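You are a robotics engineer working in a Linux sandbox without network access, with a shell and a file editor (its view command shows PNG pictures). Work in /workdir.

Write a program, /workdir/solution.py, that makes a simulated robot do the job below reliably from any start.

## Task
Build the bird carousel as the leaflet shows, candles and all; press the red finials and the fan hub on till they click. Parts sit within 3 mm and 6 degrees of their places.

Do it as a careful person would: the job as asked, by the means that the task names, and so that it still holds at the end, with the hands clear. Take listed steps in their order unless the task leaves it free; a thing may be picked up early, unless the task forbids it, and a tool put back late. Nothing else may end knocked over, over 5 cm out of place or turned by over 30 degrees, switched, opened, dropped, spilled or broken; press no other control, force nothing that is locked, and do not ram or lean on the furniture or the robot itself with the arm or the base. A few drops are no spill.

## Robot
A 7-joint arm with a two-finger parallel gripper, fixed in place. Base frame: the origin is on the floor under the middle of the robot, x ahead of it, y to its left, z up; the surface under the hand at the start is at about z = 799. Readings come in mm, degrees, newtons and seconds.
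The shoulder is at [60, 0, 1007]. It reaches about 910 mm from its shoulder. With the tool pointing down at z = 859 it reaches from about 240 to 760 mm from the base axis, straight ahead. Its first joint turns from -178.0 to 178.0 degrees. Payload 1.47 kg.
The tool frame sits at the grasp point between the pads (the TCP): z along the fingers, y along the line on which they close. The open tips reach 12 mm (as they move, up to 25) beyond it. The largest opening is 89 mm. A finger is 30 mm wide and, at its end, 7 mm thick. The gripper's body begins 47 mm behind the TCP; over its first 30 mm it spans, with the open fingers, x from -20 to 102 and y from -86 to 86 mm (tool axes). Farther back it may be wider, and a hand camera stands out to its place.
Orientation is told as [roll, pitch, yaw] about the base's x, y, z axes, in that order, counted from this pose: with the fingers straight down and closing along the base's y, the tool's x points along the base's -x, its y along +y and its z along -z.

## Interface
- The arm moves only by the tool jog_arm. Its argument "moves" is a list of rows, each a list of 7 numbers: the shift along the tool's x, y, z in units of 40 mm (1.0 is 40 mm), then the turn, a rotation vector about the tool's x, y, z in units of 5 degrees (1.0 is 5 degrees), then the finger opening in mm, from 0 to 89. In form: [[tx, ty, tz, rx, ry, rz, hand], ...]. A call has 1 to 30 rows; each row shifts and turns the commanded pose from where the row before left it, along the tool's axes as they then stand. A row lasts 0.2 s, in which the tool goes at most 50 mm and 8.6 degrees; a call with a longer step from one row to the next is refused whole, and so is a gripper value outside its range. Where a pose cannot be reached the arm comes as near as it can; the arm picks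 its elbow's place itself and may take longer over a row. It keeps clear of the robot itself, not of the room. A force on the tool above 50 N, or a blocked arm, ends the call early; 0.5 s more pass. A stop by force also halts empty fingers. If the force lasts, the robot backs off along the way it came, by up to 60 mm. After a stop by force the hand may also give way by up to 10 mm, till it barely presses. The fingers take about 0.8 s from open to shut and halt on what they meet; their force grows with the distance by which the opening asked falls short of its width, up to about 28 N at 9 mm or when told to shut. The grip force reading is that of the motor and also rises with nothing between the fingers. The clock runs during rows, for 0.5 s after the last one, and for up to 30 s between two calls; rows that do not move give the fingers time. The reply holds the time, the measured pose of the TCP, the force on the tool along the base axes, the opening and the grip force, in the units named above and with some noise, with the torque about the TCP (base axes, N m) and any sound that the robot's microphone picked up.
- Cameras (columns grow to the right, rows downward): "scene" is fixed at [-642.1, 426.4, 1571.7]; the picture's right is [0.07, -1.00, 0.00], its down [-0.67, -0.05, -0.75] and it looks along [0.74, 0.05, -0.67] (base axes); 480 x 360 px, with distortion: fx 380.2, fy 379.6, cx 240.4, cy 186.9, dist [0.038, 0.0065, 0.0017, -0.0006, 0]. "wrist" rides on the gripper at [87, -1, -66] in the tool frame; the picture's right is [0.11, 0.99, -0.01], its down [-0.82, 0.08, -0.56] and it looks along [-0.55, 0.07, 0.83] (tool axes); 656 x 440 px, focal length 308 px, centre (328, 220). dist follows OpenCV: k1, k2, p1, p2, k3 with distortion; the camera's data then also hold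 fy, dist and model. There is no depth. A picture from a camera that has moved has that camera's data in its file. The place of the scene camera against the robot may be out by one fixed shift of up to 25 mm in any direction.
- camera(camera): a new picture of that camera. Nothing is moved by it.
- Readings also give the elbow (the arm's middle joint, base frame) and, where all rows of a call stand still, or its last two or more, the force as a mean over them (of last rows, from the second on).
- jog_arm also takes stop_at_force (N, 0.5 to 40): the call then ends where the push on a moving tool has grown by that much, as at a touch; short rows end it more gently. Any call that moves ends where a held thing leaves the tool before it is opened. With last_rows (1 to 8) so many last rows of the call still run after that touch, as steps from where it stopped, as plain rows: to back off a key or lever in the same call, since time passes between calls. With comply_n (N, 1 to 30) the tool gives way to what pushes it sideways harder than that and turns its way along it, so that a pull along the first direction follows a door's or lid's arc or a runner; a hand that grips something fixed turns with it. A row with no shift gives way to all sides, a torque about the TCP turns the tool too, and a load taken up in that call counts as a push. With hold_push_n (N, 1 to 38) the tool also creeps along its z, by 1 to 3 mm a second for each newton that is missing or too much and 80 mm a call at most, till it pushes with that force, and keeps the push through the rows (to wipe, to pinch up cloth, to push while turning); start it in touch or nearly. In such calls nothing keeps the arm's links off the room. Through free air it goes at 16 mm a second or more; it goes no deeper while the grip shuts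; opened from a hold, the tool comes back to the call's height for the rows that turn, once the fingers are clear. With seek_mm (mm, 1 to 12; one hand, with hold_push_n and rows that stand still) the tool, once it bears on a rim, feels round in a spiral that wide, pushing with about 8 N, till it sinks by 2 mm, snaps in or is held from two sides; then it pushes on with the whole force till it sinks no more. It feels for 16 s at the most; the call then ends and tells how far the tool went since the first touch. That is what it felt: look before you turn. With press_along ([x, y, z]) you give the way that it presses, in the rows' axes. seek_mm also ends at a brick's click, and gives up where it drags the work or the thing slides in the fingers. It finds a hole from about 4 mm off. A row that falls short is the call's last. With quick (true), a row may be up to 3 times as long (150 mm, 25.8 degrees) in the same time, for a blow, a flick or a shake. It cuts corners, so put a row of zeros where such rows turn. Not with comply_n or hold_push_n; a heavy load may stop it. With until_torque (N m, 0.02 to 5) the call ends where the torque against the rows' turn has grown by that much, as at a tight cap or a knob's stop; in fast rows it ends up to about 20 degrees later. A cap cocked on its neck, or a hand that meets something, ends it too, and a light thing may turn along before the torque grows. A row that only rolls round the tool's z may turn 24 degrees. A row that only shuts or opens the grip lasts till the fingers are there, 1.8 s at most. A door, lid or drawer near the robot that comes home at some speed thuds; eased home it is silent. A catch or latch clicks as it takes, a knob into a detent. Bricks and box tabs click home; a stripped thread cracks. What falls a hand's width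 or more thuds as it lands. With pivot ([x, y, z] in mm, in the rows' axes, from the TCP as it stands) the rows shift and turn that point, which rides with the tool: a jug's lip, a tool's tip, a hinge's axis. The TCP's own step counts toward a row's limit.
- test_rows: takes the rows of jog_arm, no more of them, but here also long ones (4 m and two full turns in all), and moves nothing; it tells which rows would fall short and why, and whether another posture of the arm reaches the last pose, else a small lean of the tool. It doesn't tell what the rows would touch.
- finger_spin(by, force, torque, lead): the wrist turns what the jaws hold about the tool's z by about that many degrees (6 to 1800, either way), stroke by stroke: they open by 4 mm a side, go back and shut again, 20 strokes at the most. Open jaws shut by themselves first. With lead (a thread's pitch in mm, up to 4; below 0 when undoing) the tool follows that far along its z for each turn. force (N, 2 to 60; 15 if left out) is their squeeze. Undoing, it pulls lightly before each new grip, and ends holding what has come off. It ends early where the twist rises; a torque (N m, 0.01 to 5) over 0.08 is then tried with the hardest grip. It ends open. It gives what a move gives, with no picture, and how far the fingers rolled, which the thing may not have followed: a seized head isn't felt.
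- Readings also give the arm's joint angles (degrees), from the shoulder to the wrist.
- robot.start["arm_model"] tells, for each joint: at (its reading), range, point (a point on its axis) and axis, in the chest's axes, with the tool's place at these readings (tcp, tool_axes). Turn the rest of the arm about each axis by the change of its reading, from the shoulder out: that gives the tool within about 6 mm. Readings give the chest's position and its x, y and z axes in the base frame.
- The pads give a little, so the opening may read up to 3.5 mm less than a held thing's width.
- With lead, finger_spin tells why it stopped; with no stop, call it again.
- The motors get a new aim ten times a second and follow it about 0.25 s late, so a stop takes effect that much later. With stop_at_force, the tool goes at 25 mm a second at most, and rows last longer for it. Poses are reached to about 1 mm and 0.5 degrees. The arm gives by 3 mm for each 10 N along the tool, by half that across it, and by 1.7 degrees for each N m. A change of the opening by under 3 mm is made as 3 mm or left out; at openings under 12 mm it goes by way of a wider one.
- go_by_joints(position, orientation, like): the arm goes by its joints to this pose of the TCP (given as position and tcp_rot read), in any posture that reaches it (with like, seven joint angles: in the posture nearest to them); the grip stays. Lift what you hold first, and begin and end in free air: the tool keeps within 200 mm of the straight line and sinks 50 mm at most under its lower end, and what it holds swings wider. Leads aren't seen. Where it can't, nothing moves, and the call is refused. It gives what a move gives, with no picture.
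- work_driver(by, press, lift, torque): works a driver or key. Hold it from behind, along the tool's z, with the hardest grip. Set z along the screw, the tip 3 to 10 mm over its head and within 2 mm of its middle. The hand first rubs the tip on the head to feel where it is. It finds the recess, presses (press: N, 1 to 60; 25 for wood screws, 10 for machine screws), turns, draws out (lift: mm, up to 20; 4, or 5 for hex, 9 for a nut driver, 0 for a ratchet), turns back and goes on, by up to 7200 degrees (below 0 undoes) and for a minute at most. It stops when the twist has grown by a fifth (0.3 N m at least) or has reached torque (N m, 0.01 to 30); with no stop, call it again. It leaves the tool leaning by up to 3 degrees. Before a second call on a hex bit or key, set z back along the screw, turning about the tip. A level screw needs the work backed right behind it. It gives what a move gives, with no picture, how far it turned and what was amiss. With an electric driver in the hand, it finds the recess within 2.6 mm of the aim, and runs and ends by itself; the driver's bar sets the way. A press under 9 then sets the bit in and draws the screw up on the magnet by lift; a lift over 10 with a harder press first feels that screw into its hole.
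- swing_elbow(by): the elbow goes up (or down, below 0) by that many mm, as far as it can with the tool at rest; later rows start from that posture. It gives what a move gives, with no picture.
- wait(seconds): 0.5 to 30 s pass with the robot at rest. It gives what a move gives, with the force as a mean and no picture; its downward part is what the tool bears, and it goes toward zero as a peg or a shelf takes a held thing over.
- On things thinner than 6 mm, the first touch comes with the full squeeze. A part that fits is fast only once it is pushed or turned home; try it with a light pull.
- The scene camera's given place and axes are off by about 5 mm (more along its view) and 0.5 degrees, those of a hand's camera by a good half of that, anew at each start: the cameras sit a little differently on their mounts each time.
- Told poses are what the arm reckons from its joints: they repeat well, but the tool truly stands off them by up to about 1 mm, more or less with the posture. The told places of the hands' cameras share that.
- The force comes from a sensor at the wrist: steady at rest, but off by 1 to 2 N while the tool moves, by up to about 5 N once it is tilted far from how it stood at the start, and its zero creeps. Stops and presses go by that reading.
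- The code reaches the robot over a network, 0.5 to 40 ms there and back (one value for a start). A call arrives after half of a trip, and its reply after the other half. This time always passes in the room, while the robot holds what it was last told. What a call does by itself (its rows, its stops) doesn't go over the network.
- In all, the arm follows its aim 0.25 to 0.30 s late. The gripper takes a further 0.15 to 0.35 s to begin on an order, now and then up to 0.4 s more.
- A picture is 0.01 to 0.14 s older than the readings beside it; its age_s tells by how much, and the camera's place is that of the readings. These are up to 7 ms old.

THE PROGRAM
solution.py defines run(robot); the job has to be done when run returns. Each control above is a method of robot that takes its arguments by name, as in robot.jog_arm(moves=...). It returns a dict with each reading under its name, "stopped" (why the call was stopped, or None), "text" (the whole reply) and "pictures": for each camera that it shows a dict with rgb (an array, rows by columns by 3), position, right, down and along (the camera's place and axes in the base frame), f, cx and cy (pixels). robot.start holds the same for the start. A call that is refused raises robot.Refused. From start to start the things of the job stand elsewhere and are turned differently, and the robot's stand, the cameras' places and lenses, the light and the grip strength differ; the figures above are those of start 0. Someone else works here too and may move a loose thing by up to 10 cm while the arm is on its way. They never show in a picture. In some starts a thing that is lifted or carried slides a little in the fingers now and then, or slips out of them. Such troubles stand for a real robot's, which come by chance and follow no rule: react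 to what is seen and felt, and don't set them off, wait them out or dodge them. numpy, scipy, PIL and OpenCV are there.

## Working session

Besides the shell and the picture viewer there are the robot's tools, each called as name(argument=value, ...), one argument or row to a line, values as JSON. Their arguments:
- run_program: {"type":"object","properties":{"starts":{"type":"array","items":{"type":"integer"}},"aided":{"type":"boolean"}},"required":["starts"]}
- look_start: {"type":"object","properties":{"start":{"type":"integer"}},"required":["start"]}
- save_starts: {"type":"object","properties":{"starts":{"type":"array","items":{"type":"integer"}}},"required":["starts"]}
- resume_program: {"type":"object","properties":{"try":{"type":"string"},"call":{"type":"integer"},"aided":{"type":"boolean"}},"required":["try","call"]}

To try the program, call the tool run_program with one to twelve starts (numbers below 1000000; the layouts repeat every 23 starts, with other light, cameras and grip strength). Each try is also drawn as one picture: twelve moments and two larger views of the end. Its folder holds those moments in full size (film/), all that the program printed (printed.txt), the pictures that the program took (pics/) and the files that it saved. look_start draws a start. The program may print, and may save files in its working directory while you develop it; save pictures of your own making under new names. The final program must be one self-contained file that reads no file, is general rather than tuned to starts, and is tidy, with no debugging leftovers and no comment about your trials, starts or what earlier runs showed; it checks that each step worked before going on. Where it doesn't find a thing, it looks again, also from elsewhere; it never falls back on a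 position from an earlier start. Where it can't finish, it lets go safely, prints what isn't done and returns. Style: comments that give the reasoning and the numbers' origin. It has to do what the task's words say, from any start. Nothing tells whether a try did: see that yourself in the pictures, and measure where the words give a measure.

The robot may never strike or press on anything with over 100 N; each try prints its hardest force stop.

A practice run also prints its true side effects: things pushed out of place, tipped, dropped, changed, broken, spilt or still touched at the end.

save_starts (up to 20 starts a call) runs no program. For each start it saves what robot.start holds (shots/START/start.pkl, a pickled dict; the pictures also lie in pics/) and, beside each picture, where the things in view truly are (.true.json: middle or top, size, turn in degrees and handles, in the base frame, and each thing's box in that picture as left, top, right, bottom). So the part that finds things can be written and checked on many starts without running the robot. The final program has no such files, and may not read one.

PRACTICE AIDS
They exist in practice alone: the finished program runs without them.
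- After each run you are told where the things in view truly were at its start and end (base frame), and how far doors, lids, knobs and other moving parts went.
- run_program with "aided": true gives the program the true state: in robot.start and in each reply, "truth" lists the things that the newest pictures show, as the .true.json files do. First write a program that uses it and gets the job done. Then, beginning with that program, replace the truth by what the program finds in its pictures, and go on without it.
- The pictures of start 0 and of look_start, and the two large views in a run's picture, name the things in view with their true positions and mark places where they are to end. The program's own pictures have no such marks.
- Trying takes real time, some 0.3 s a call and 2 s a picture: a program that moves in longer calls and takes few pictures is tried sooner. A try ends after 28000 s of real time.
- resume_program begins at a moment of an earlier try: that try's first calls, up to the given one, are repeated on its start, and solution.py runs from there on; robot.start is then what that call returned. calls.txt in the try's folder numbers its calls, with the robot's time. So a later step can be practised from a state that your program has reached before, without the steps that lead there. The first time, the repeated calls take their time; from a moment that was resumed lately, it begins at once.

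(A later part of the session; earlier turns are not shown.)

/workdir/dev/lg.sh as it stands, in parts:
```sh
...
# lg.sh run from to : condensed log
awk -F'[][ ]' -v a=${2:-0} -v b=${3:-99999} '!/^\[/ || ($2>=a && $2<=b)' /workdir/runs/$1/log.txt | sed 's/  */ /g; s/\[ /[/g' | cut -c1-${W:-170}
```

run_program(
  starts=[3,5,6,7,9,12],
  aided=true,
)

```text
start 3: the program ran to its end; ended at 1285 s after 849 calls; force stops 0; side effects: none; picture: runs/031_start3/film.png
truly, at the start (base frame, mm): carousel turntable middle [521.0, 258.0, 894.0], turned 28.0 degrees; little blue bird middle [391.0, 440.0, 828.0], turned 158.0 degrees; little blue bird middle [582.0, -1.0, 828.0], turned -20.0 degrees; turned pillar middle [601.0, 207.0, 881.0], turned 98.0 degrees; turned pillar middle [636.0, 169.0, 881.0], turned -34.0 degrees; bridge bar middle [424.0, 148.0, 813.0], turned -92.0 degrees; fan vane middle [229.0, 264.0, 814.0], turned -64.0 degrees; fan vane middle [140.0, 536.0, 830.0], turned 130.0 degrees; fan vane middle [200.0, 585.0, 830.0], turned 130.0 degrees; fan vane middle [158.0, 392.0, 830.0], turned -50.0 degrees; fan vane middle [218.0, 441.0, 830.0], turned -51.0 degrees; fan vane middle [278.0, 491.0, 830.0], turned -50.0 degrees; little red candle middle [563.0, 173.0, 842.0], turned 108.0 degrees; little red candle middle [598.0, 134.0, 842.0], turned 40.0 degrees; little red candle middle [632.0, 96.0, 842.0], turned 134.0 degrees; little red candle middle [671.0, 131.0, 842.0], turned 18.0 degrees
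truly, at the end (base frame, mm): carousel turntable middle [342.0, 318.0, 909.0], turned 141.0 degrees; little blue bird middle [361.0, 342.0, 874.0], turned 138.0 degrees; little blue bird middle [323.0, 293.0, 874.0], turned -41.0 degrees; turned pillar middle [394.0, 272.0, 896.0], turned -42.0 degrees; turned pillar middle [291.0, 363.0, 896.0], turned 15.0 degrees; bridge bar middle [342.0, 318.0, 948.0], turned -42.0 degrees; fan vane middle [299.0, 355.0, 997.0], turned 139.0 degrees; fan vane middle [396.0, 336.0, 997.0], turned 19.0 degrees; fan vane middle [331.0, 262.0, 997.0], turned -101.0 degrees; fan vane middle [385.0, 280.0, 997.0], turned -41.0 degrees; fan vane middle [288.0, 299.0, 997.0], turned -161.0 degrees; fan vane middle [353.0, 374.0, 997.0], turned 79.0 degrees; little red candle middle [340.0, 246.0, 858.0], turned -174.0 degrees; little red candle middle [272.0, 307.0, 858.0], turned -25.0 degrees; little red candle middle [412.0, 327.0, 858.0], turned -107.0 degrees; little red candle middle [344.0, 389.0, 858.0], turned -165.0 degrees
todo {} [849, 1285.3]

start 5: the program ran to its end; ended at 2085 s after 1202 calls; force stops 0; side effects: none; picture: runs/031_start5/film.png
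truly, at the start (base frame, mm): carousel turntable middle [699.0, 160.0, 877.0], turned 146.0 degrees; little blue bird middle [378.0, 539.0, 816.0], turned -150.0 degrees; little blue bird middle [671.0, 14.0, 816.0], turned 6.0 degrees; turned pillar middle [583.0, 313.0, 869.0], turned 79.0 degrees; turned pillar middle [623.0, 281.0, 869.0], turned -107.0 degrees; bridge bar middle [503.0, 214.0, 801.0], turned -30.0 degrees; fan vane middle [48.0, 503.0, 812.0], turned -25.0 degrees; fan vane middle [119.0, 595.0, 818.0], turned 138.0 degrees; fan vane middle [171.0, 653.0, 818.0], turned 138.0 degrees; fan vane middle [183.0, 427.0, 807.0], turned 58.0 degrees; fan vane middle [210.0, 513.0, 818.0], turned -42.0 degrees; fan vane middle [262.0, 571.0, 818.0], turned -42.0 degrees; little red candle middle [550.0, 272.0, 831.0], turned 110.0 degrees; little red candle middle [591.0, 240.0, 831.0], turned -108.0 degrees; little red candle middle [632.0, 208.0, 831.0], turned 97.0 degrees; little red candle middle [664.0, 249.0, 831.0], turned 58.0 degrees
truly, at the end (base frame, mm): carousel turntable middle [349.0, 402.0, 897.0], turned -81.0 degrees; little blue bird middle [380.0, 407.0, 863.0], turned 96.0 degrees; little blue bird middle [318.0, 396.0, 863.0], turned -82.0 degrees; turned pillar middle [357.0, 333.0, 884.0], turned -94.0 degrees; turned pillar middle [341.0, 471.0, 884.0], turned -44.0 degrees; bridge bar middle [349.0, 401.0, 937.0], turned 96.0 degrees; fan vane middle [303.0, 367.0, 986.0], turned -143.0 degrees; fan vane middle [356.0, 344.0, 986.0], turned -83.0 degrees; fan vane middle [394.0, 437.0, 986.0], turned 37.0 degrees; fan vane middle [296.0, 424.0, 986.0], turned 157.0 degrees; fan vane middle [402.0, 379.0, 986.0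], turned -23.0 degrees; fan vane middle [342.0, 459.0, 986.0], turned 97.0 degrees; little red candle middle [289.0, 441.0, 846.0], turned 38.0 degrees; little red candle middle [398.0, 453.0, 846.0], turned 101.0 degrees; little red candle middle [300.0, 350.0, 846.0], turned 44.0 degrees; little red candle middle [408.0, 361.0, 846.0], turned 97.0 degrees
todo {} [1202, 2085.0]

start 6: the program ran to its end; ended at 1172 s after 579 calls; force stops 0; side effects: none; picture: runs/031_start6/film.png
truly, at the start (base frame, mm): carousel turntable middle [646.0, 202.0, 875.0], turned -6.0 degrees; little blue bird middle [336.0, 375.0, 819.0], turned -134.0 degrees; little blue bird middle [620.0, 26.0, 819.0], turned -65.0 degrees; turned pillar middle [495.0, 146.0, 868.0], turned 147.0 degrees; turned pillar middle [525.0, 108.0, 868.0], turned 132.0 degrees; bridge bar middle [363.0, 59.0, 805.0], turned -45.0 degrees; fan vane middle [-4.0, 327.0, 806.0], turned -56.0 degrees; fan vane middle [50.0, 466.0, 821.0], turned 136.0 degrees; fan vane middle [64.0, 530.0, 810.0], turned -156.0 degrees; fan vane middle [78.0, 335.0, 821.0], turned -45.0 degrees; fan vane middle [129.0, 385.0, 821.0], turned -46.0 degrees; fan vane middle [181.0, 435.0, 821.0], turned -46.0 degrees; little red candle middle [457.0, 117.0, 832.0], turned 53.0 degrees; little red candle middle [487.0, 79.0, 832.0], turned 8.0 degrees; little red candle middle [516.0, 41.0, 832.0], turned 64.0 degrees; little red candle middle [554.0, 71.0, 832.0], turned 110.0 degrees
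truly, at the end (base frame, mm): carousel turntable middle [249.0, 277.0, 894.0], turned 140.0 degrees; little blue bird middle [640.0, -100.0, 808.0], turned 155.0 degrees; little blue bird middle [231.0, 255.0, 862.0], turned -40.0 degrees; turned pillar middle [495.0, 146.0, 868.0], turned 147.0 degrees; turned pillar middle [525.0, 108.0, 868.0], turned 132.0 degrees; bridge bar middle [363.0, 59.0, 805.0], turned -45.0 degrees; fan vane middle [-4.0, 327.0, 806.0], turned -56.0 degrees; fan vane middle [50.0, 466.0, 821.0], turned 136.0 degrees; fan vane middle [64.0, 530.0, 810.0], turned -156.0 degrees; fan vane middle [78.0, 335.0, 821.0], turned -45.0 degrees; fan vane middle [129.0, 385.0, 821.0], turned -46.0 degrees; fan vane middle [181.0, 435.0, 821.0], turned -46.0 degrees; little red candle middle [457.0, 117.0, 832.0], turned 53.0 degrees; little red candle middle [487.0, 79.0, 832.0], turned 8.0 degrees; little red candle middle [516.0, 41.0, 832.0], turned 64.0 degrees; little red candle middle [554.0, 70.0, 832.0], turned 110.0 degrees
todo {'bird': 1, 'candle': 4, 'pillar': 2, 'bridge': 1, 'finial': 2, 'hub': 1, 'vane': 6} [579, 1172.0]

start 7: the program ran to its end; ended at 2565 s after 1653 calls; force stops 0; side effects: none; picture: runs/031_start7/film.png
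truly, at the start (base frame, mm): carousel turntable middle [424.0, 158.0, 873.0], turned -133.0 degrees; little blue bird middle [615.0, 214.0, 825.0], turned 180.0 degrees; little blue bird middle [721.0, 77.0, 825.0], turned -140.0 degrees; turned pillar middle [541.0, 168.0, 871.0], turned 95.0 degrees; turned pillar middle [572.0, 135.0, 871.0], turned 38.0 degrees; bridge bar middle [451.0, 47.0, 812.0], turned 124.0 degrees; fan vane middle [90.0, 318.0, 813.0], turned 119.0 degrees; fan vane middle [174.0, 526.0, 827.0], turned 130.0 degrees; fan vane middle [140.0, 358.0, 827.0], turned -50.0 degrees; fan vane middle [191.0, 402.0, 827.0], turned -50.0 degrees; fan vane middle [273.0, 460.0, 813.0], turned 53.0 degrees; little red candle middle [509.0, 137.0, 838.0], turned -130.0 degrees; little red candle middle [539.0, 104.0, 838.0], turned 58.0 degrees; little red candle middle [570.0, 72.0, 838.0], turned 33.0 degrees; little red candle middle [602.0, 102.0, 838.0], turned -164.0 degrees; red finial middle [687.0, 179.0, 816.0], turned -45.0 degrees
truly, at the end (base frame, mm): fan vane middle [311.0, 301.0, 972.0], turned 170.0 degrees; fan vane middle [343.0, 339.0, 972.0], turned 110.0 degrees; fan vane middle [409.0, 284.0, 972.0], turned -10.0 degrees; fan vane middle [635.0, -81.0, 846.0], turned -5.0 degrees; fan vane middle [273.0, 460.0, 813.0], turned 53.0 degrees; fan hub middle [360.0, 292.0, 963.0], turned 50.0 degrees
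todo {'vane': 2} [1653, 2565.1]

start 9: the program ran to its end; ended at 1221 s after 715 calls; force stops 0; side effects: none; picture: runs/031_start9/film.png
truly, at the start (base frame, mm): carousel turntable middle [745.0, 125.0, 881.0], turned -122.0 degrees; little blue bird middle [646.0, 349.0, 826.0], turned -143.0 degrees; little blue bird middle [522.0, 29.0, 826.0], turned 70.0 degrees; turned pillar middle [567.0, 260.0, 874.0], turned -97.0 degrees; turned pillar middle [594.0, 220.0, 874.0], turned 5.0 degrees; bridge bar middle [482.0, 166.0, 812.0], turned -64.0 degrees; fan vane middle [117.0, 526.0, 827.0], turned 140.0 degrees; fan vane middle [273.0, 266.0, 813.0], turned -66.0 degrees; fan vane middle [213.0, 687.0, 818.0], turned -170.0 degrees; fan vane middle [301.0, 575.0, 828.0], turned 103.0 degrees; fan vane middle [249.0, 509.0, 827.0], turned -40.0 degrees; fan vane middle [118.0, 443.0, 813.0], turned 107.0 degrees; little red candle middle [528.0, 233.0, 839.0], turned 34.0 degrees; little red candle middle [554.0, 194.0, 839.0], turned 51.0 degrees; little red candle middle [581.0, 154.0, 839.0], turned 135.0 degrees; little red candle middle [620.0, 181.0, 839.0], turned -127.0 degrees
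truly, at the end (base frame, mm): carousel turntable middle [372.0, 414.0, 900.0], turned -93.0 degrees; little blue bird middle [343.0, 415.0, 868.0], turned -92.0 degrees; little blue bird middle [400.0, 412.0, 868.0], turned 85.0 degrees; turned pillar middle [364.0, 351.0, 888.0], turned 37.0 degrees; turned pillar middle [380.0, 476.0, 888.0], turned -146.0 degrees; bridge bar middle [372.0, 413.0, 936.0], turned 83.0 degrees; fan vane middle [117.0, 526.0, 827.0], turned 140.0 degrees; fan vane middle [328.0, 444.0, 981.0], turned 146.0 degrees; fan vane middle [368.0, 362.0, 981.0], turned -94.0 degrees; fan vane middle [301.0, 575.0, 828.0], turned 103.0 degrees; fan vane middle [249.0, 509.0, 827.0], turned -40.0 degrees; fan vane middle [118.0, 441.0, 813.0], turned 107.0 degrees; little red candle middle [416.0, 366.0, 853.0], turned 145.0 degrees; little red candle middle [427.0, 450.0, 853.0], turned -146.0 degrees; little red candle middle [317.0, 379.0, 853.0], turned 100.0 degrees; little red candle middle [327.0, 462.0, 853.0], turned 47.0 degrees
todo {'vane': 4} [715, 1220.7]

start 12: the program ran to its end; ended at 1235 s after 642 calls; force stops 0; side effects: none; picture: runs/031_start12/film.png
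truly, at the start (base frame, mm): carousel turntable middle [356.0, 261.0, 876.0], turned -87.0 degrees; little blue bird middle [565.0, 133.0, 813.0], turned -22.0 degrees; little blue bird middle [519.0, 341.0, 813.0], turned -141.0 degrees; turned pillar middle [440.0, 229.0, 863.0], turned -57.0 degrees; turned pillar middle [479.0, 199.0, 863.0], turned 84.0 degrees; bridge bar middle [289.0, 107.0, 799.0], turned -46.0 degrees; fan vane middle [-68.0, 501.0, 815.0], turned 126.0 degrees; fan vane middle [-8.0, 544.0, 815.0], turned 126.0 degrees; fan vane middle [52.0, 587.0, 815.0], turned 126.0 degrees; fan vane middle [21.0, 366.0, 805.0], turned 51.0 degrees; fan vane middle [119.0, 570.0, 805.0], turned 129.0 degrees; fan vane middle [120.0, 493.0, 815.0], turned -54.0 degrees; little red candle middle [411.0, 189.0, 827.0], turned -151.0 degrees; little red candle middle [450.0, 160.0, 827.0], turned -24.0 degrees; little red candle middle [489.0, 130.0, 827.0], turned -90.0 degrees; little red candle middle [519.0, 169.0, 827.0], turned 110.0 degrees
truly, at the end (base frame, mm): carousel turntable middle [209.0, 349.0, 890.0], turned -172.0 degrees; little blue bird middle [560.0, -59.0, 801.0], turned -59.0 degrees; little blue bird middle [205.0, 379.0, 857.0], turned -172.0 degrees; turned pillar middle [440.0, 229.0, 863.0], turned -57.0 degrees; turned pillar middle [479.0, 199.0, 863.0], turned 84.0 degrees; bridge bar middle [289.0, 107.0, 799.0], turned -46.0 degrees; fan vane middle [-68.0, 501.0, 815.0], turned 126.0 degrees; fan vane middle [-8.0, 544.0, 815.0], turned 126.0 degrees; fan vane middle [52.0, 587.0, 815.0], turned 126.0 degrees; fan vane middle [21.0, 366.0, 805.0], turned 51.0 degrees; fan vane middle [119.0, 570.0, 805.0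], turned 129.0 degrees; fan vane middle [120.0, 493.0, 815.0], turned -54.0 degrees; little red candle middle [411.0, 189.0, 827.0], turned -151.0 degrees; little red candle middle [450.0, 160.0, 827.0], turned -24.0 degrees; little red candle middle [489.0, 130.0, 827.0], turned -90.0 degrees; little red candle middle [519.0, 169.0, 827.0], turned 110.0 degrees
todo {'bird': 1, 'candle': 4, 'pillar': 2, 'bridge': 1, 'finial': 2, 'hub': 1, 'vane': 6} [642, 1235.3]
```

```bash
cd /workdir; for s in 6 12; do echo == $s; grep -E "TROUBLE|Traceback|INSPECT|heard|SLID|shove|PLAN|took" runs/031_start$s/log.txt | sed 's/  */ /g; s/\[ /[/g' | cut -c1-150; done
```

```text
== 6
[60 70s] PLAN 0.3s seat grasp [0. 0. 165.68] z[0. 0. -1.] yaw 180.0 w 5.9 costs 0.0 0.0 -0.0 lean 0 0 open 18 [19. 30. 0. 76. 0. 73. 130.] [56. -27. 0
[68 108s] took turntable gap 5.7 width 5.9 off [0.02 0.16 0.41]
[85 131s] PLAN none 2.5s
[85 131s] PLAN 0.0s ASIDE grasp [1. 0. 38.2] z[0. 0. -1.] yaw 180.0 w 16.8 costs 0.0 0.2 0.2 lean 0 0 open 18 [54. 10. 0. 128. 0. 42. 8.] [54. 10. 0. 
[85 131s] PLAN 1.8s ASIDE grasp [1. 0. 38.2] z[0. 0. -1.] yaw 180.0 w 16.8 costs 0.0 0.2 0.0 lean 0 2 open 18 [54. 10. 0. 128. 0. 42. 8.] [-10. 30. 0.
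[93 172s] took bird gap 16.5 width 16.8 off [0.29 -0.1 0.8 ]
[97 181s] TEXT go_by_joints heard: thud | stopped: the held thing left the tool; the commanded pose is now the measured one
[97 181s] TROUBLE the held thing left the tool; the commanded pose is now the measured one
[140 232s] PLAN none 0.1s
[140 232s] PLAN none 0.3s
[140 232s] PLAN 5.0s seat grasp [20.97 0. 32.64] z[-0.5 0. -0.87] yaw 0.0 w 16.8 costs 3.4 0.5 1.7 lean 30 30 open 18 [-9. 41. 0. 82. 25. 76. 45.] [34
[148 251s] took bird gap 16.8 width 16.8 off [-1.01 -0.56 -0.8 ]
[173 284s] PLAN none 0.1s
[173 284s] PLAN none 1.1s
[201 314s] PLAN none 0.0s
[201 314s] PLAN none 0.1s
[201 314s] PLAN none 0.1s
[201 314s] PLAN none 0.1s
[201 314s] PLAN none 0.1s
[201 314s] PLAN none 0.1s
[201 314s] PLAN none 0.1s
[201 314s] PLAN none 0.1s
[201 314s] PLAN none 0.1s
[201 314s] PLAN none 0.1s
[201 314s] PLAN none 0.1s
[201 314s] PLAN none 0.1s
[201 314s] PLAN none 0.1s
[201 314s] PLAN none 0.1s
[201 314s] PLAN none 0.1s
[201 314s] PLAN none 0.1s
[201 314s] PLAN none 0.1s
[201 314s] PLAN none 0.1s
[208 345s] shove down [0.57 0.13 2.66] [-0. -40. 0.]
[209 349s] shove end [0.67 -44.57 2.46] [0. -0.1 0.1]
[226 367s] PLAN none 0.1s
[226 367s] PLAN 0.4s ASIDE grasp [1.04 -22.17 28.71] z[-0.09 0.87 0.49] yaw -107.6 w 43.9 costs 3.6 1.1 1.2 lean 30 30 open 18 [-8. 16. 0. 125. 50. 37
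[226 367s] PLAN 2.8s ASIDE grasp [0.77 -22.38 30.15] z[0.09 0.87 -0.49] yaw 107.6 w 43.9 costs 4.2 3.6 3.5 lean 30 60 open 18 [10. 32. 0. 97. -25. 72.
[233 407s] TROUBLE the hand met something on its way to a bird
[234 410s] PLAN none 0.1s
[234 410s] PLAN none 0.2s
[234 410s] PLAN none 0.2s
[234 410s] PLAN none 0.2s
[234 410s] PLAN none 0.2s
[234 410s] PLAN none 0.2s
[234 410s] PLAN none 0.2s
[234 410s] PLAN none 0.2s
[234 410s] PLAN none 0.2s
[234 410s] PLAN none 0.2s
[234 410s] PLAN none 0.2s
[234 410s] PLAN none 0.2s
[234 410s] PLAN none 0.2s
[234 410s] PLAN none 0.2s
[234 410s] PLAN none 0.2s
[234 410s] PLAN none 0.2s
[234 410s] PLAN none 0.2s
[234 410s] PLAN none 0.2s
[242 428s] shove down [0.73 -0.19 0.66] [28.28 -28.28 0. ]
[243 430s] shove end [12.33 -11.89 0.26] [0. 0.1 1. ]
[258 444s] PLAN none 0.2s
[258 444s] PLAN 0.1s ASIDE grasp [0.6 -18.91 31.08] z[0. 1. -0.] yaw 180.0 w 43.9 costs 1.3 0.5 0.5 lean 1 1 open 18 [-1. 21. 0. 114. -1. 44. -61.] [-
[258 444s] PLAN 1.9s ASIDE grasp [0.6 -18.91 31.08] z[0. 1. -0.] yaw 180.0 w 43.9 costs 1.3 0.5 0.7 lean 1 2 open 18 [-1. 21. 0. 114. -1. 44. -61.] [-
[266 485s] took bird gap 44.1 width 43.9 off [0.58 -0.56 -2.51]
[290 516s] PLAN none 0.2s
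[290 516s] PLAN 0.1s ASIDE grasp [0.6 -18.91 31.08] z[0. 1. -0.] yaw 180.0 w 43.9 costs 1.3 0.3 0.4 lean 1 1 open 18 [-10. 34. 0. 94. -1. 52. 2.] [-10
[290 516s] PLAN 1.7s ASIDE grasp [0.6 -18.91 31.08] z[0. 1. -0.] yaw 180.0 w 43.9 costs 1.3 0.3 0.7 lean 1 2 open 18 [-10. 34. 0. 94. -1. 52. 2.] [-11
[298 557s] took bird gap 44.1 width 43.9 off [-0.11 -0.69 -2.45]
[322 587s] PLAN none 0.2s
[322 587s] PLAN 0.1s ASIDE grasp [0.6 -18.91 31.08] z[0. 1. -0.] yaw 180.0 w 43.9 costs 1.3 0.4 0.4 lean 1 1 open 18 [-10. 33. 0. 95. -1. 52. 4.] [-10
[322 587s] PLAN 1.9s ASIDE grasp [0.6 -18.91 31.08] z[0. 1. -0.] yaw 180.0 w 43.9 costs 1.3 0.4 0.7 lean 1 2 open 18 [-10. 33. 0. 95. -1. 52. 4.] [-11
[330 628s] took bird gap 44.1 width 43.9 off [1.18 -1.14 -2.53]
[354 656s] PLAN none 0.2s
[354 656s] PLAN 0.1s ASIDE grasp [0.6 -18.91 31.08] z[0. 1. -0.] yaw 180.0 w 43.9 costs 1.3 0.3 0.3 lean 1 1 open 18 [-10. 34. 0. 94. -1. 52. 4.] [-10
[354 656s] PLAN 1.9s ASIDE grasp [0.6 -18.91 31.08] z[0. 1. -0.] yaw 180.0 w 43.9 costs 1.3 0.3 0.7 lean 1 2 open 18 [-10. 34. 0. 94. -1. 52. 4.] [-11
[362 697s] took bird gap 44.1 width 43.9 off [-0.31 -1.37 -2.58]
[386 729s] PLAN none 0.2s
[386 729s] PLAN 0.1s ASIDE grasp [0.6 -18.91 31.08] z[0. 1. -0.] yaw 180.0 w 43.9 costs 1.3 0.4 0.5 lean 1 1 open 18 [-9. 30. 0. 101. 1. 49. -132.] [-
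[386 729s] PLAN 2.0s ASIDE grasp [0.6 -18.91 31.08] z[0. 1. -0.] yaw 180.0 w 43.9 costs 1.3 0.4 0.7 lean 1 2 open 18 [-9. 30. 0. 101. 1. 49. -132.] [-
[394 772s] took bird gap 44.1 width 43.9 off [-0.96 -0.12 -2.67]
[418 802s] PLAN none 0.2s
[418 802s] PLAN 0.1s ASIDE grasp [0.6 -18.91 31.08] z[0. 1. -0.] yaw 180.0 w 43.9 costs 1.3 0.4 0.4 lean 1 1 open 18 [-9. 30. 0. 101. 1. 49. -132.] [-
[418 802s] PLAN 1.6s ASIDE grasp [0.6 -18.91 31.08] z[0. 1. -0.] yaw 180.0 w 43.9 costs 1.3 0.4 0.7 lean 1 2 open 18 [-9. 30. 0. 101. 1. 49. -132.] [-
[426 843s] took bird gap 44.1 width 43.9 off [-1.3 0.31 -2.53]
[450 876s] PLAN none 0.2s
[450 876s] PLAN 0.1s ASIDE grasp [0.6 -18.91 31.08] z[0. 1. -0.] yaw 180.0 w 43.9 costs 1.3 0.2 0.2 lean 1 1 open 18 [-10. 34. 0. 94. -1. 52. 5.] [-10
[450 876s] PLAN 2.2s ASIDE grasp [0.6 -18.91 31.08] z[0. 1. -0.] yaw 180.0 w 43.9 costs 1.3 0.2 0.7 lean 1 2 open 18 [-10. 34. 0. 94. -1. 52. 5.] [-11
[457 915s] TROUBLE the hand met something on its way to a bird
[458 918s] PLAN none 0.2s
[458 918s] PLAN none 0.3s
[458 918s] PLAN none 0.3s
[458 918s] PLAN none 0.3s
[458 918s] PLAN none 0.3s
[458 918s] PLAN none 0.3s
[458 918s] PLAN none 0.3s
[458 918s] PLAN none 0.3s
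[458 918s] PLAN none 0.3s
[458 918s] PLAN none 0.3s
[458 918s] PLAN none 0.3s
[458 918s] PLAN none 0.3s
[458 918s] PLAN none 0.3s
[458 918s] PLAN none 0.3s
[458 918s] PLAN none 0.3s
[458 918s] PLAN none 0.3s
[458 918s] PLAN none 0.3s
[458 918s] PLAN none 0.3s
[466 938s] shove down [-1.35 -0.8 0.16] [38.64 -10.35 0. ]
[467 940s] shove end [8.05 -3.4 0.96] [-0.1 0.3 0.2]
[482 955s] PLAN none 0.3s
[482 955s] PLAN 0.4s ASIDE grasp [0.68 -21.01 30.63] z[-0.05 0.97 0.25] yaw -124.3 w 43.9 costs 2.6 2.1 2.1 lean 15 15 open 18 [-10. 27. 0. 111. -3. 2
[482 955s] PLAN 2.8s ASIDE grasp [0.6 -17.41 31.08] z[0. 1. -0.] yaw 180.0 w 43.9 costs 1.0 3.8 1.4 lean 1 8 open 18 [-10. 35. 0. 93. -1. 52. 3.] [-11
[490 997s] took bird gap 44.1 width 43.9 off [0.81 -0.29 -3.44]
[514 1027s] PLAN none 0.3s
[514 1027s] PLAN 0.1s ASIDE grasp [0.6 -18.91 31.08] z[0. 1. -0.] yaw 180.0 w 43.9 costs 1.3 0.2 0.2 lean 1 1 open 18 [-11. 32. 0. 97. -1. 52. 92.] [-
[514 1027s] PLAN 2.1s ASIDE grasp [0.6 -18.91 31.08] z[0. 1. -0.] yaw 180.0 w 43.9 costs 1.3 0.2 0.7 lean 1 2 open 18 [-11. 32. 0. 97. -1. 52. 92.] [-
[522 1068s] took bird gap 44.1 width 43.9 off [1.07 -0.95 -1.54]
[546 1097s] PLAN none 0.3s
[546 1097s] PLAN 0.1s ASIDE grasp [0.6 -18.91 31.08] z[0. 1. -0.] yaw 180.0 w 43.9 costs 1.3 0.2 0.2 lean 1 1 open 18 [-11. 32. 0. 97. -1. 52. 93.] [-
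[546 1097s] PLAN 1.9s ASIDE grasp [0.6 -18.91 31.08] z[0. 1. -0.] yaw 180.0 w 43.9 costs 1.3 0.2 0.7 lean 1 2 open 18 [-11. 32. 0. 97. -1. 52. 93.] [-
[554 1138s] took bird gap 44.1 width 43.9 off [0.44 -0.49 -1.41]
== 12
[49 61s] PLAN 0.3s seat grasp [0. 0. 168.79] z[0. 0. -1.] yaw 180.0 w 6.0 costs 0.0 0.0 -0.0 lean 0 0 open 18 [41. -14. 0. 132. 0. 62. 111.] [67. -18.
[58 98s] took turntable gap 5.9 width 6.0 off [0.64 -0.72 0.13]
[75 123s] PLAN none 2.7s
[75 123s] PLAN 0.0s ASIDE grasp [1.02 0. 38.66] z[0. 0. -1.] yaw 0.0 w 17.2 costs 0.0 0.1 0.1 lean 0 0 open 18 [15. 20. 0. 115. 0. 45. 36.] [15. 20. 0
[75 123s] PLAN 1.8s ASIDE grasp [1.02 0. 38.66] z[0. 0. -1.] yaw 0.0 w 17.2 costs 0.0 0.1 0.0 lean 0 2 open 18 [15. 20. 0. 115. 0. 45. 36.] [-11. 31. 
[83 167s] took bird gap 17.2 width 17.2 off [0.13 0.34 0.48]
[106 196s] PLAN none 1.1s
[106 196s] PLAN 0.2s ASIDE grasp [-2.55 0. 48.76] z[0.18 -0. -0.98] yaw 90.0 w 44.8 costs 1.0 0.2 0.2 lean 11 11 open 18 [37. 36. 0. 85. -0. 70. 88.] 
[106 196s] PLAN 2.3s ASIDE grasp [-2.55 0. 48.76] z[0.18 -0. -0.98] yaw 90.0 w 44.8 costs 1.0 0.2 0.1 lean 11 9 open 18 [37. 36. 0. 85. -0. 70. 88.] [
[115 242s] took bird gap 44.9 width 44.8 off [1.12 -1.18 0.08]
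[138 276s] PLAN 5.3s seat grasp [18.39 0. 34.6 ] z[-0.5 0. -0.87] yaw 0.0 w 17.2 costs 1.8 0.3 4.1 lean 30 30 open 18 [-0. 40. 0. 86. -31. 67. -57.] [
[138 276s] PLAN 4.8s seat grasp [18.39 0. 34.6 ] z[-0.5 0. -0.87] yaw 0.0 w 17.2 costs 1.8 0.3 4.1 lean 29 30 open 18 [4. 32. 0. 96. -11. 80. -18.] [5
[146 299s] took bird gap 17.2 width 17.2 off [-0.73 -0.43 0.37]
[169 331s] PLAN 5.4s seat grasp [18.39 0. 34.6 ] z[-0.5 0. -0.87] yaw 0.0 w 17.2 costs 1.8 0.3 4.3 lean 30 30 open 18 [-0. 40. 0. 86. -31. 67. -57.] [
[178 353s] took bird gap 17.2 width 17.2 off [-0.79 -0.04 0.83]
[202 414s] PLAN 4.8s seat grasp [18.39 0. 34.6 ] z[-0.5 0. -0.87] yaw 0.0 w 17.2 costs 1.8 0.3 4.3 lean 30 30 open 18 [-23. 34. 0. 96. 35. 58. 64.] [5
[210 431s] took bird gap 17.2 width 17.2 off [-0.21 0.06 -0.03]
[213 464s] TEXT jog_arm heard: thud | stopped in row 2: the held thing left the tool; the commanded pose is now the measured one
[213 464s] TROUBLE stopped in row 2: the held thing left the tool; the commanded pose is now the measured one
[285 552s] TROUBLE a bird was not found
[356 634s] TROUBLE a bird was not found
[397 678s] PLAN none 0.1s
[397 678s] PLAN 0.1s ASIDE grasp [0.61 -18.82 31.73] z[0. 1. -0.] yaw 180.0 w 44.8 costs 1.3 0.3 0.3 lean 0 0 open 18 [-14. 32. 0. 99. 0. 49. 42.] [-1
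[397 678s] PLAN 1.9s ASIDE grasp [0.61 -18.82 31.73] z[0. 1. -0.] yaw 180.0 w 44.8 costs 1.3 0.3 0.7 lean 0 2 open 18 [-14. 32. 0. 99. 0. 49. 42.] [-3
[404 717s] TROUBLE the hand met something on its way to a bird
[405 720s] PLAN none 0.1s
[405 720s] PLAN none 0.1s
[405 720s] PLAN none 0.1s
[405 720s] PLAN none 0.1s
[405 720s] PLAN none 0.1s
[405 720s] PLAN none 0.1s
[405 720s] PLAN none 0.1s
[405 720s] PLAN none 0.1s
[405 720s] PLAN none 0.1s
[405 720s] PLAN none 0.1s
[405 720s] PLAN none 0.1s
[405 720s] PLAN none 0.1s
[405 720s] PLAN none 0.1s
[405 720s] PLAN none 0.1s
[405 720s] PLAN none 0.1s
[405 720s] PLAN none 0.1s
[405 720s] PLAN none 0.1s
[405 720s] PLAN none 0.1s
[414 750s] shove down [0.61 0.56 0.21] [38.64 10.35 0. ]
[415 753s] shove end [43.91 12.36 0.31] [-0.2 -0.1 -0.5]
[430 769s] PLAN none 0.2s
[430 769s] PLAN 0.1s ASIDE grasp [0.61 -18.82 31.73] z[0. 1. -0.] yaw 180.0 w 44.8 costs 1.3 0.6 0.6 lean 1 1 open 18 [-11. 36. 0. 91. -0. 53. -39.] [
[430 769s] PLAN 1.9s ASIDE grasp [0.61 -18.82 31.73] z[0. 1. -0.] yaw 180.0 w 44.8 costs 1.3 0.6 0.7 lean 1 2 open 18 [-11. 36. 0. 91. -0. 53. -39.] [
[438 810s] took bird gap 45.2 width 44.8 off [0.21 0.07 -1.25]
[440 812s] held bird m 0.72 gap 45.2 foot [1.64 -0.5 -8.64] r [-1.48 -22.24 1.07] SLID
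[441 815s] TROUBLE stopped in row 4: the held thing left the tool; the commanded pose is now the measured one
[481 861s] PLAN none 0.2s
[481 861s] PLAN 0.1s ASIDE grasp [0.61 18.82 31.73] z[-0. -1. 0.] yaw 180.0 w 44.8 costs 1.3 0.3 0.3 lean 1 1 open 18 [-13. 55. 0. 59. 1. 66. 19.] [-1
[481 861s] PLAN 1.1s ASIDE grasp [0.61 18.82 31.73] z[-0. -1. 0.] yaw 180.0 w 44.8 costs 1.3 0.3 0.6 lean 1 2 open 18 [-13. 55. 0. 59. 1. 66. 19.] [-7
[489 902s] took bird gap 45.2 width 44.8 off [0.86 0.6 -2.35]
[513 933s] PLAN none 0.1s
[513 933s] PLAN 0.1s ASIDE grasp [0.61 18.82 31.73] z[-0. -1. 0.] yaw -0.0 w 44.8 costs 1.3 0.5 0.5 lean 1 1 open 18 [-8. 19. 0. 119. 1. 42. -120.] [-
[513 933s] PLAN 1.3s ASIDE grasp [0.61 18.82 31.73] z[-0. -1. 0.] yaw -0.0 w 44.8 costs 1.3 0.5 0.6 lean 1 2 open 18 [-8. 19. 0. 119. 1. 42. -120.] [-
[520 975s] TROUBLE the hand met something on its way to a bird
[521 978s] PLAN none 0.1s
[521 978s] PLAN none 0.3s
[521 978s] PLAN none 0.3s
[521 978s] PLAN none 0.3s
[521 978s] PLAN none 0.2s
[521 978s] PLAN none 0.3s
[521 978s] PLAN none 0.3s
[521 978s] PLAN none 0.2s
[521 978s] PLAN none 0.2s
[521 978s] PLAN none 0.2s
[521 978s] PLAN none 0.2s
[521 978s] PLAN none 0.2s
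[521 978s] PLAN none 0.2s
[521 978s] PLAN none 0.3s
[521 978s] PLAN none 0.2s
[521 978s] PLAN none 0.2s
[521 978s] PLAN none 0.2s
[521 978s] PLAN none 0.2s
[529 1000s] shove down [1.2 -0.71 0.55] [-34.64 -20. 0. ]
[530 1004s] shove end [-38.1 -22.91 -0.15] [-0.4 -0.7 -0.7]
[545 1020s] PLAN none 0.3s
[545 1020s] PLAN 0.1s ASIDE grasp [0.61 18.82 31.73] z[-0. -1. 0.] yaw -0.0 w 44.8 costs 1.3 0.4 0.4 lean 1 1 open 18 [-11. 14. 0. 126. 1. 39. -105.] 
[545 1020s] PLAN 1.2s ASIDE grasp [0.61 18.82 31.73] z[-0. -1. 0.] yaw -0.0 w 44.8 costs 1.3 0.4 0.6 lean 1 2 open 18 [-11. 14. 0. 126. 1. 39. -105.] 
[553 1063s] took bird gap 45.2 width 44.8 off [0.17 -0.68 -2.8 ]
[577 1093s] PLAN none 0.3s
[577 1093s] PLAN 0.1s ASIDE grasp [0.61 18.82 31.73] z[-0. -1. 0.] yaw -0.0 w 44.8 costs 1.3 0.4 0.5 lean 1 1 open 18 [-7. 17. 0. 122. -2. 42. -21.] [
[577 1093s] PLAN 1.1s ASIDE grasp [0.61 18.82 31.73] z[-0. -1. 0.] yaw -0.0 w 44.8 costs 1.3 0.4 0.6 lean 1 2 open 18 [-7. 17. 0. 122. -2. 42. -21.] [
[585 1134s] took bird gap 45.2 width 44.8 off [0.56 -0.07 -2.67]
[609 1161s] PLAN none 0.3s
[609 1161s] PLAN 0.1s ASIDE grasp [0.61 18.82 31.73] z[-0. -1. 0.] yaw -0.0 w 44.8 costs 1.3 0.4 0.4 lean 1 1 open 18 [-7. 17. 0. 122. -2. 41. -23.] [
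[609 1161s] PLAN 1.0s ASIDE grasp [0.61 18.82 31.73] z[-0. -1. 0.] yaw -0.0 w 44.8 costs 1.3 0.4 0.6 lean 1 2 open 18 [-7. 17. 0. 122. -2. 41. -23.] [
[617 1202s] took bird gap 45.2 width 44.8 off [0.4 -0.3 -2.04]
```

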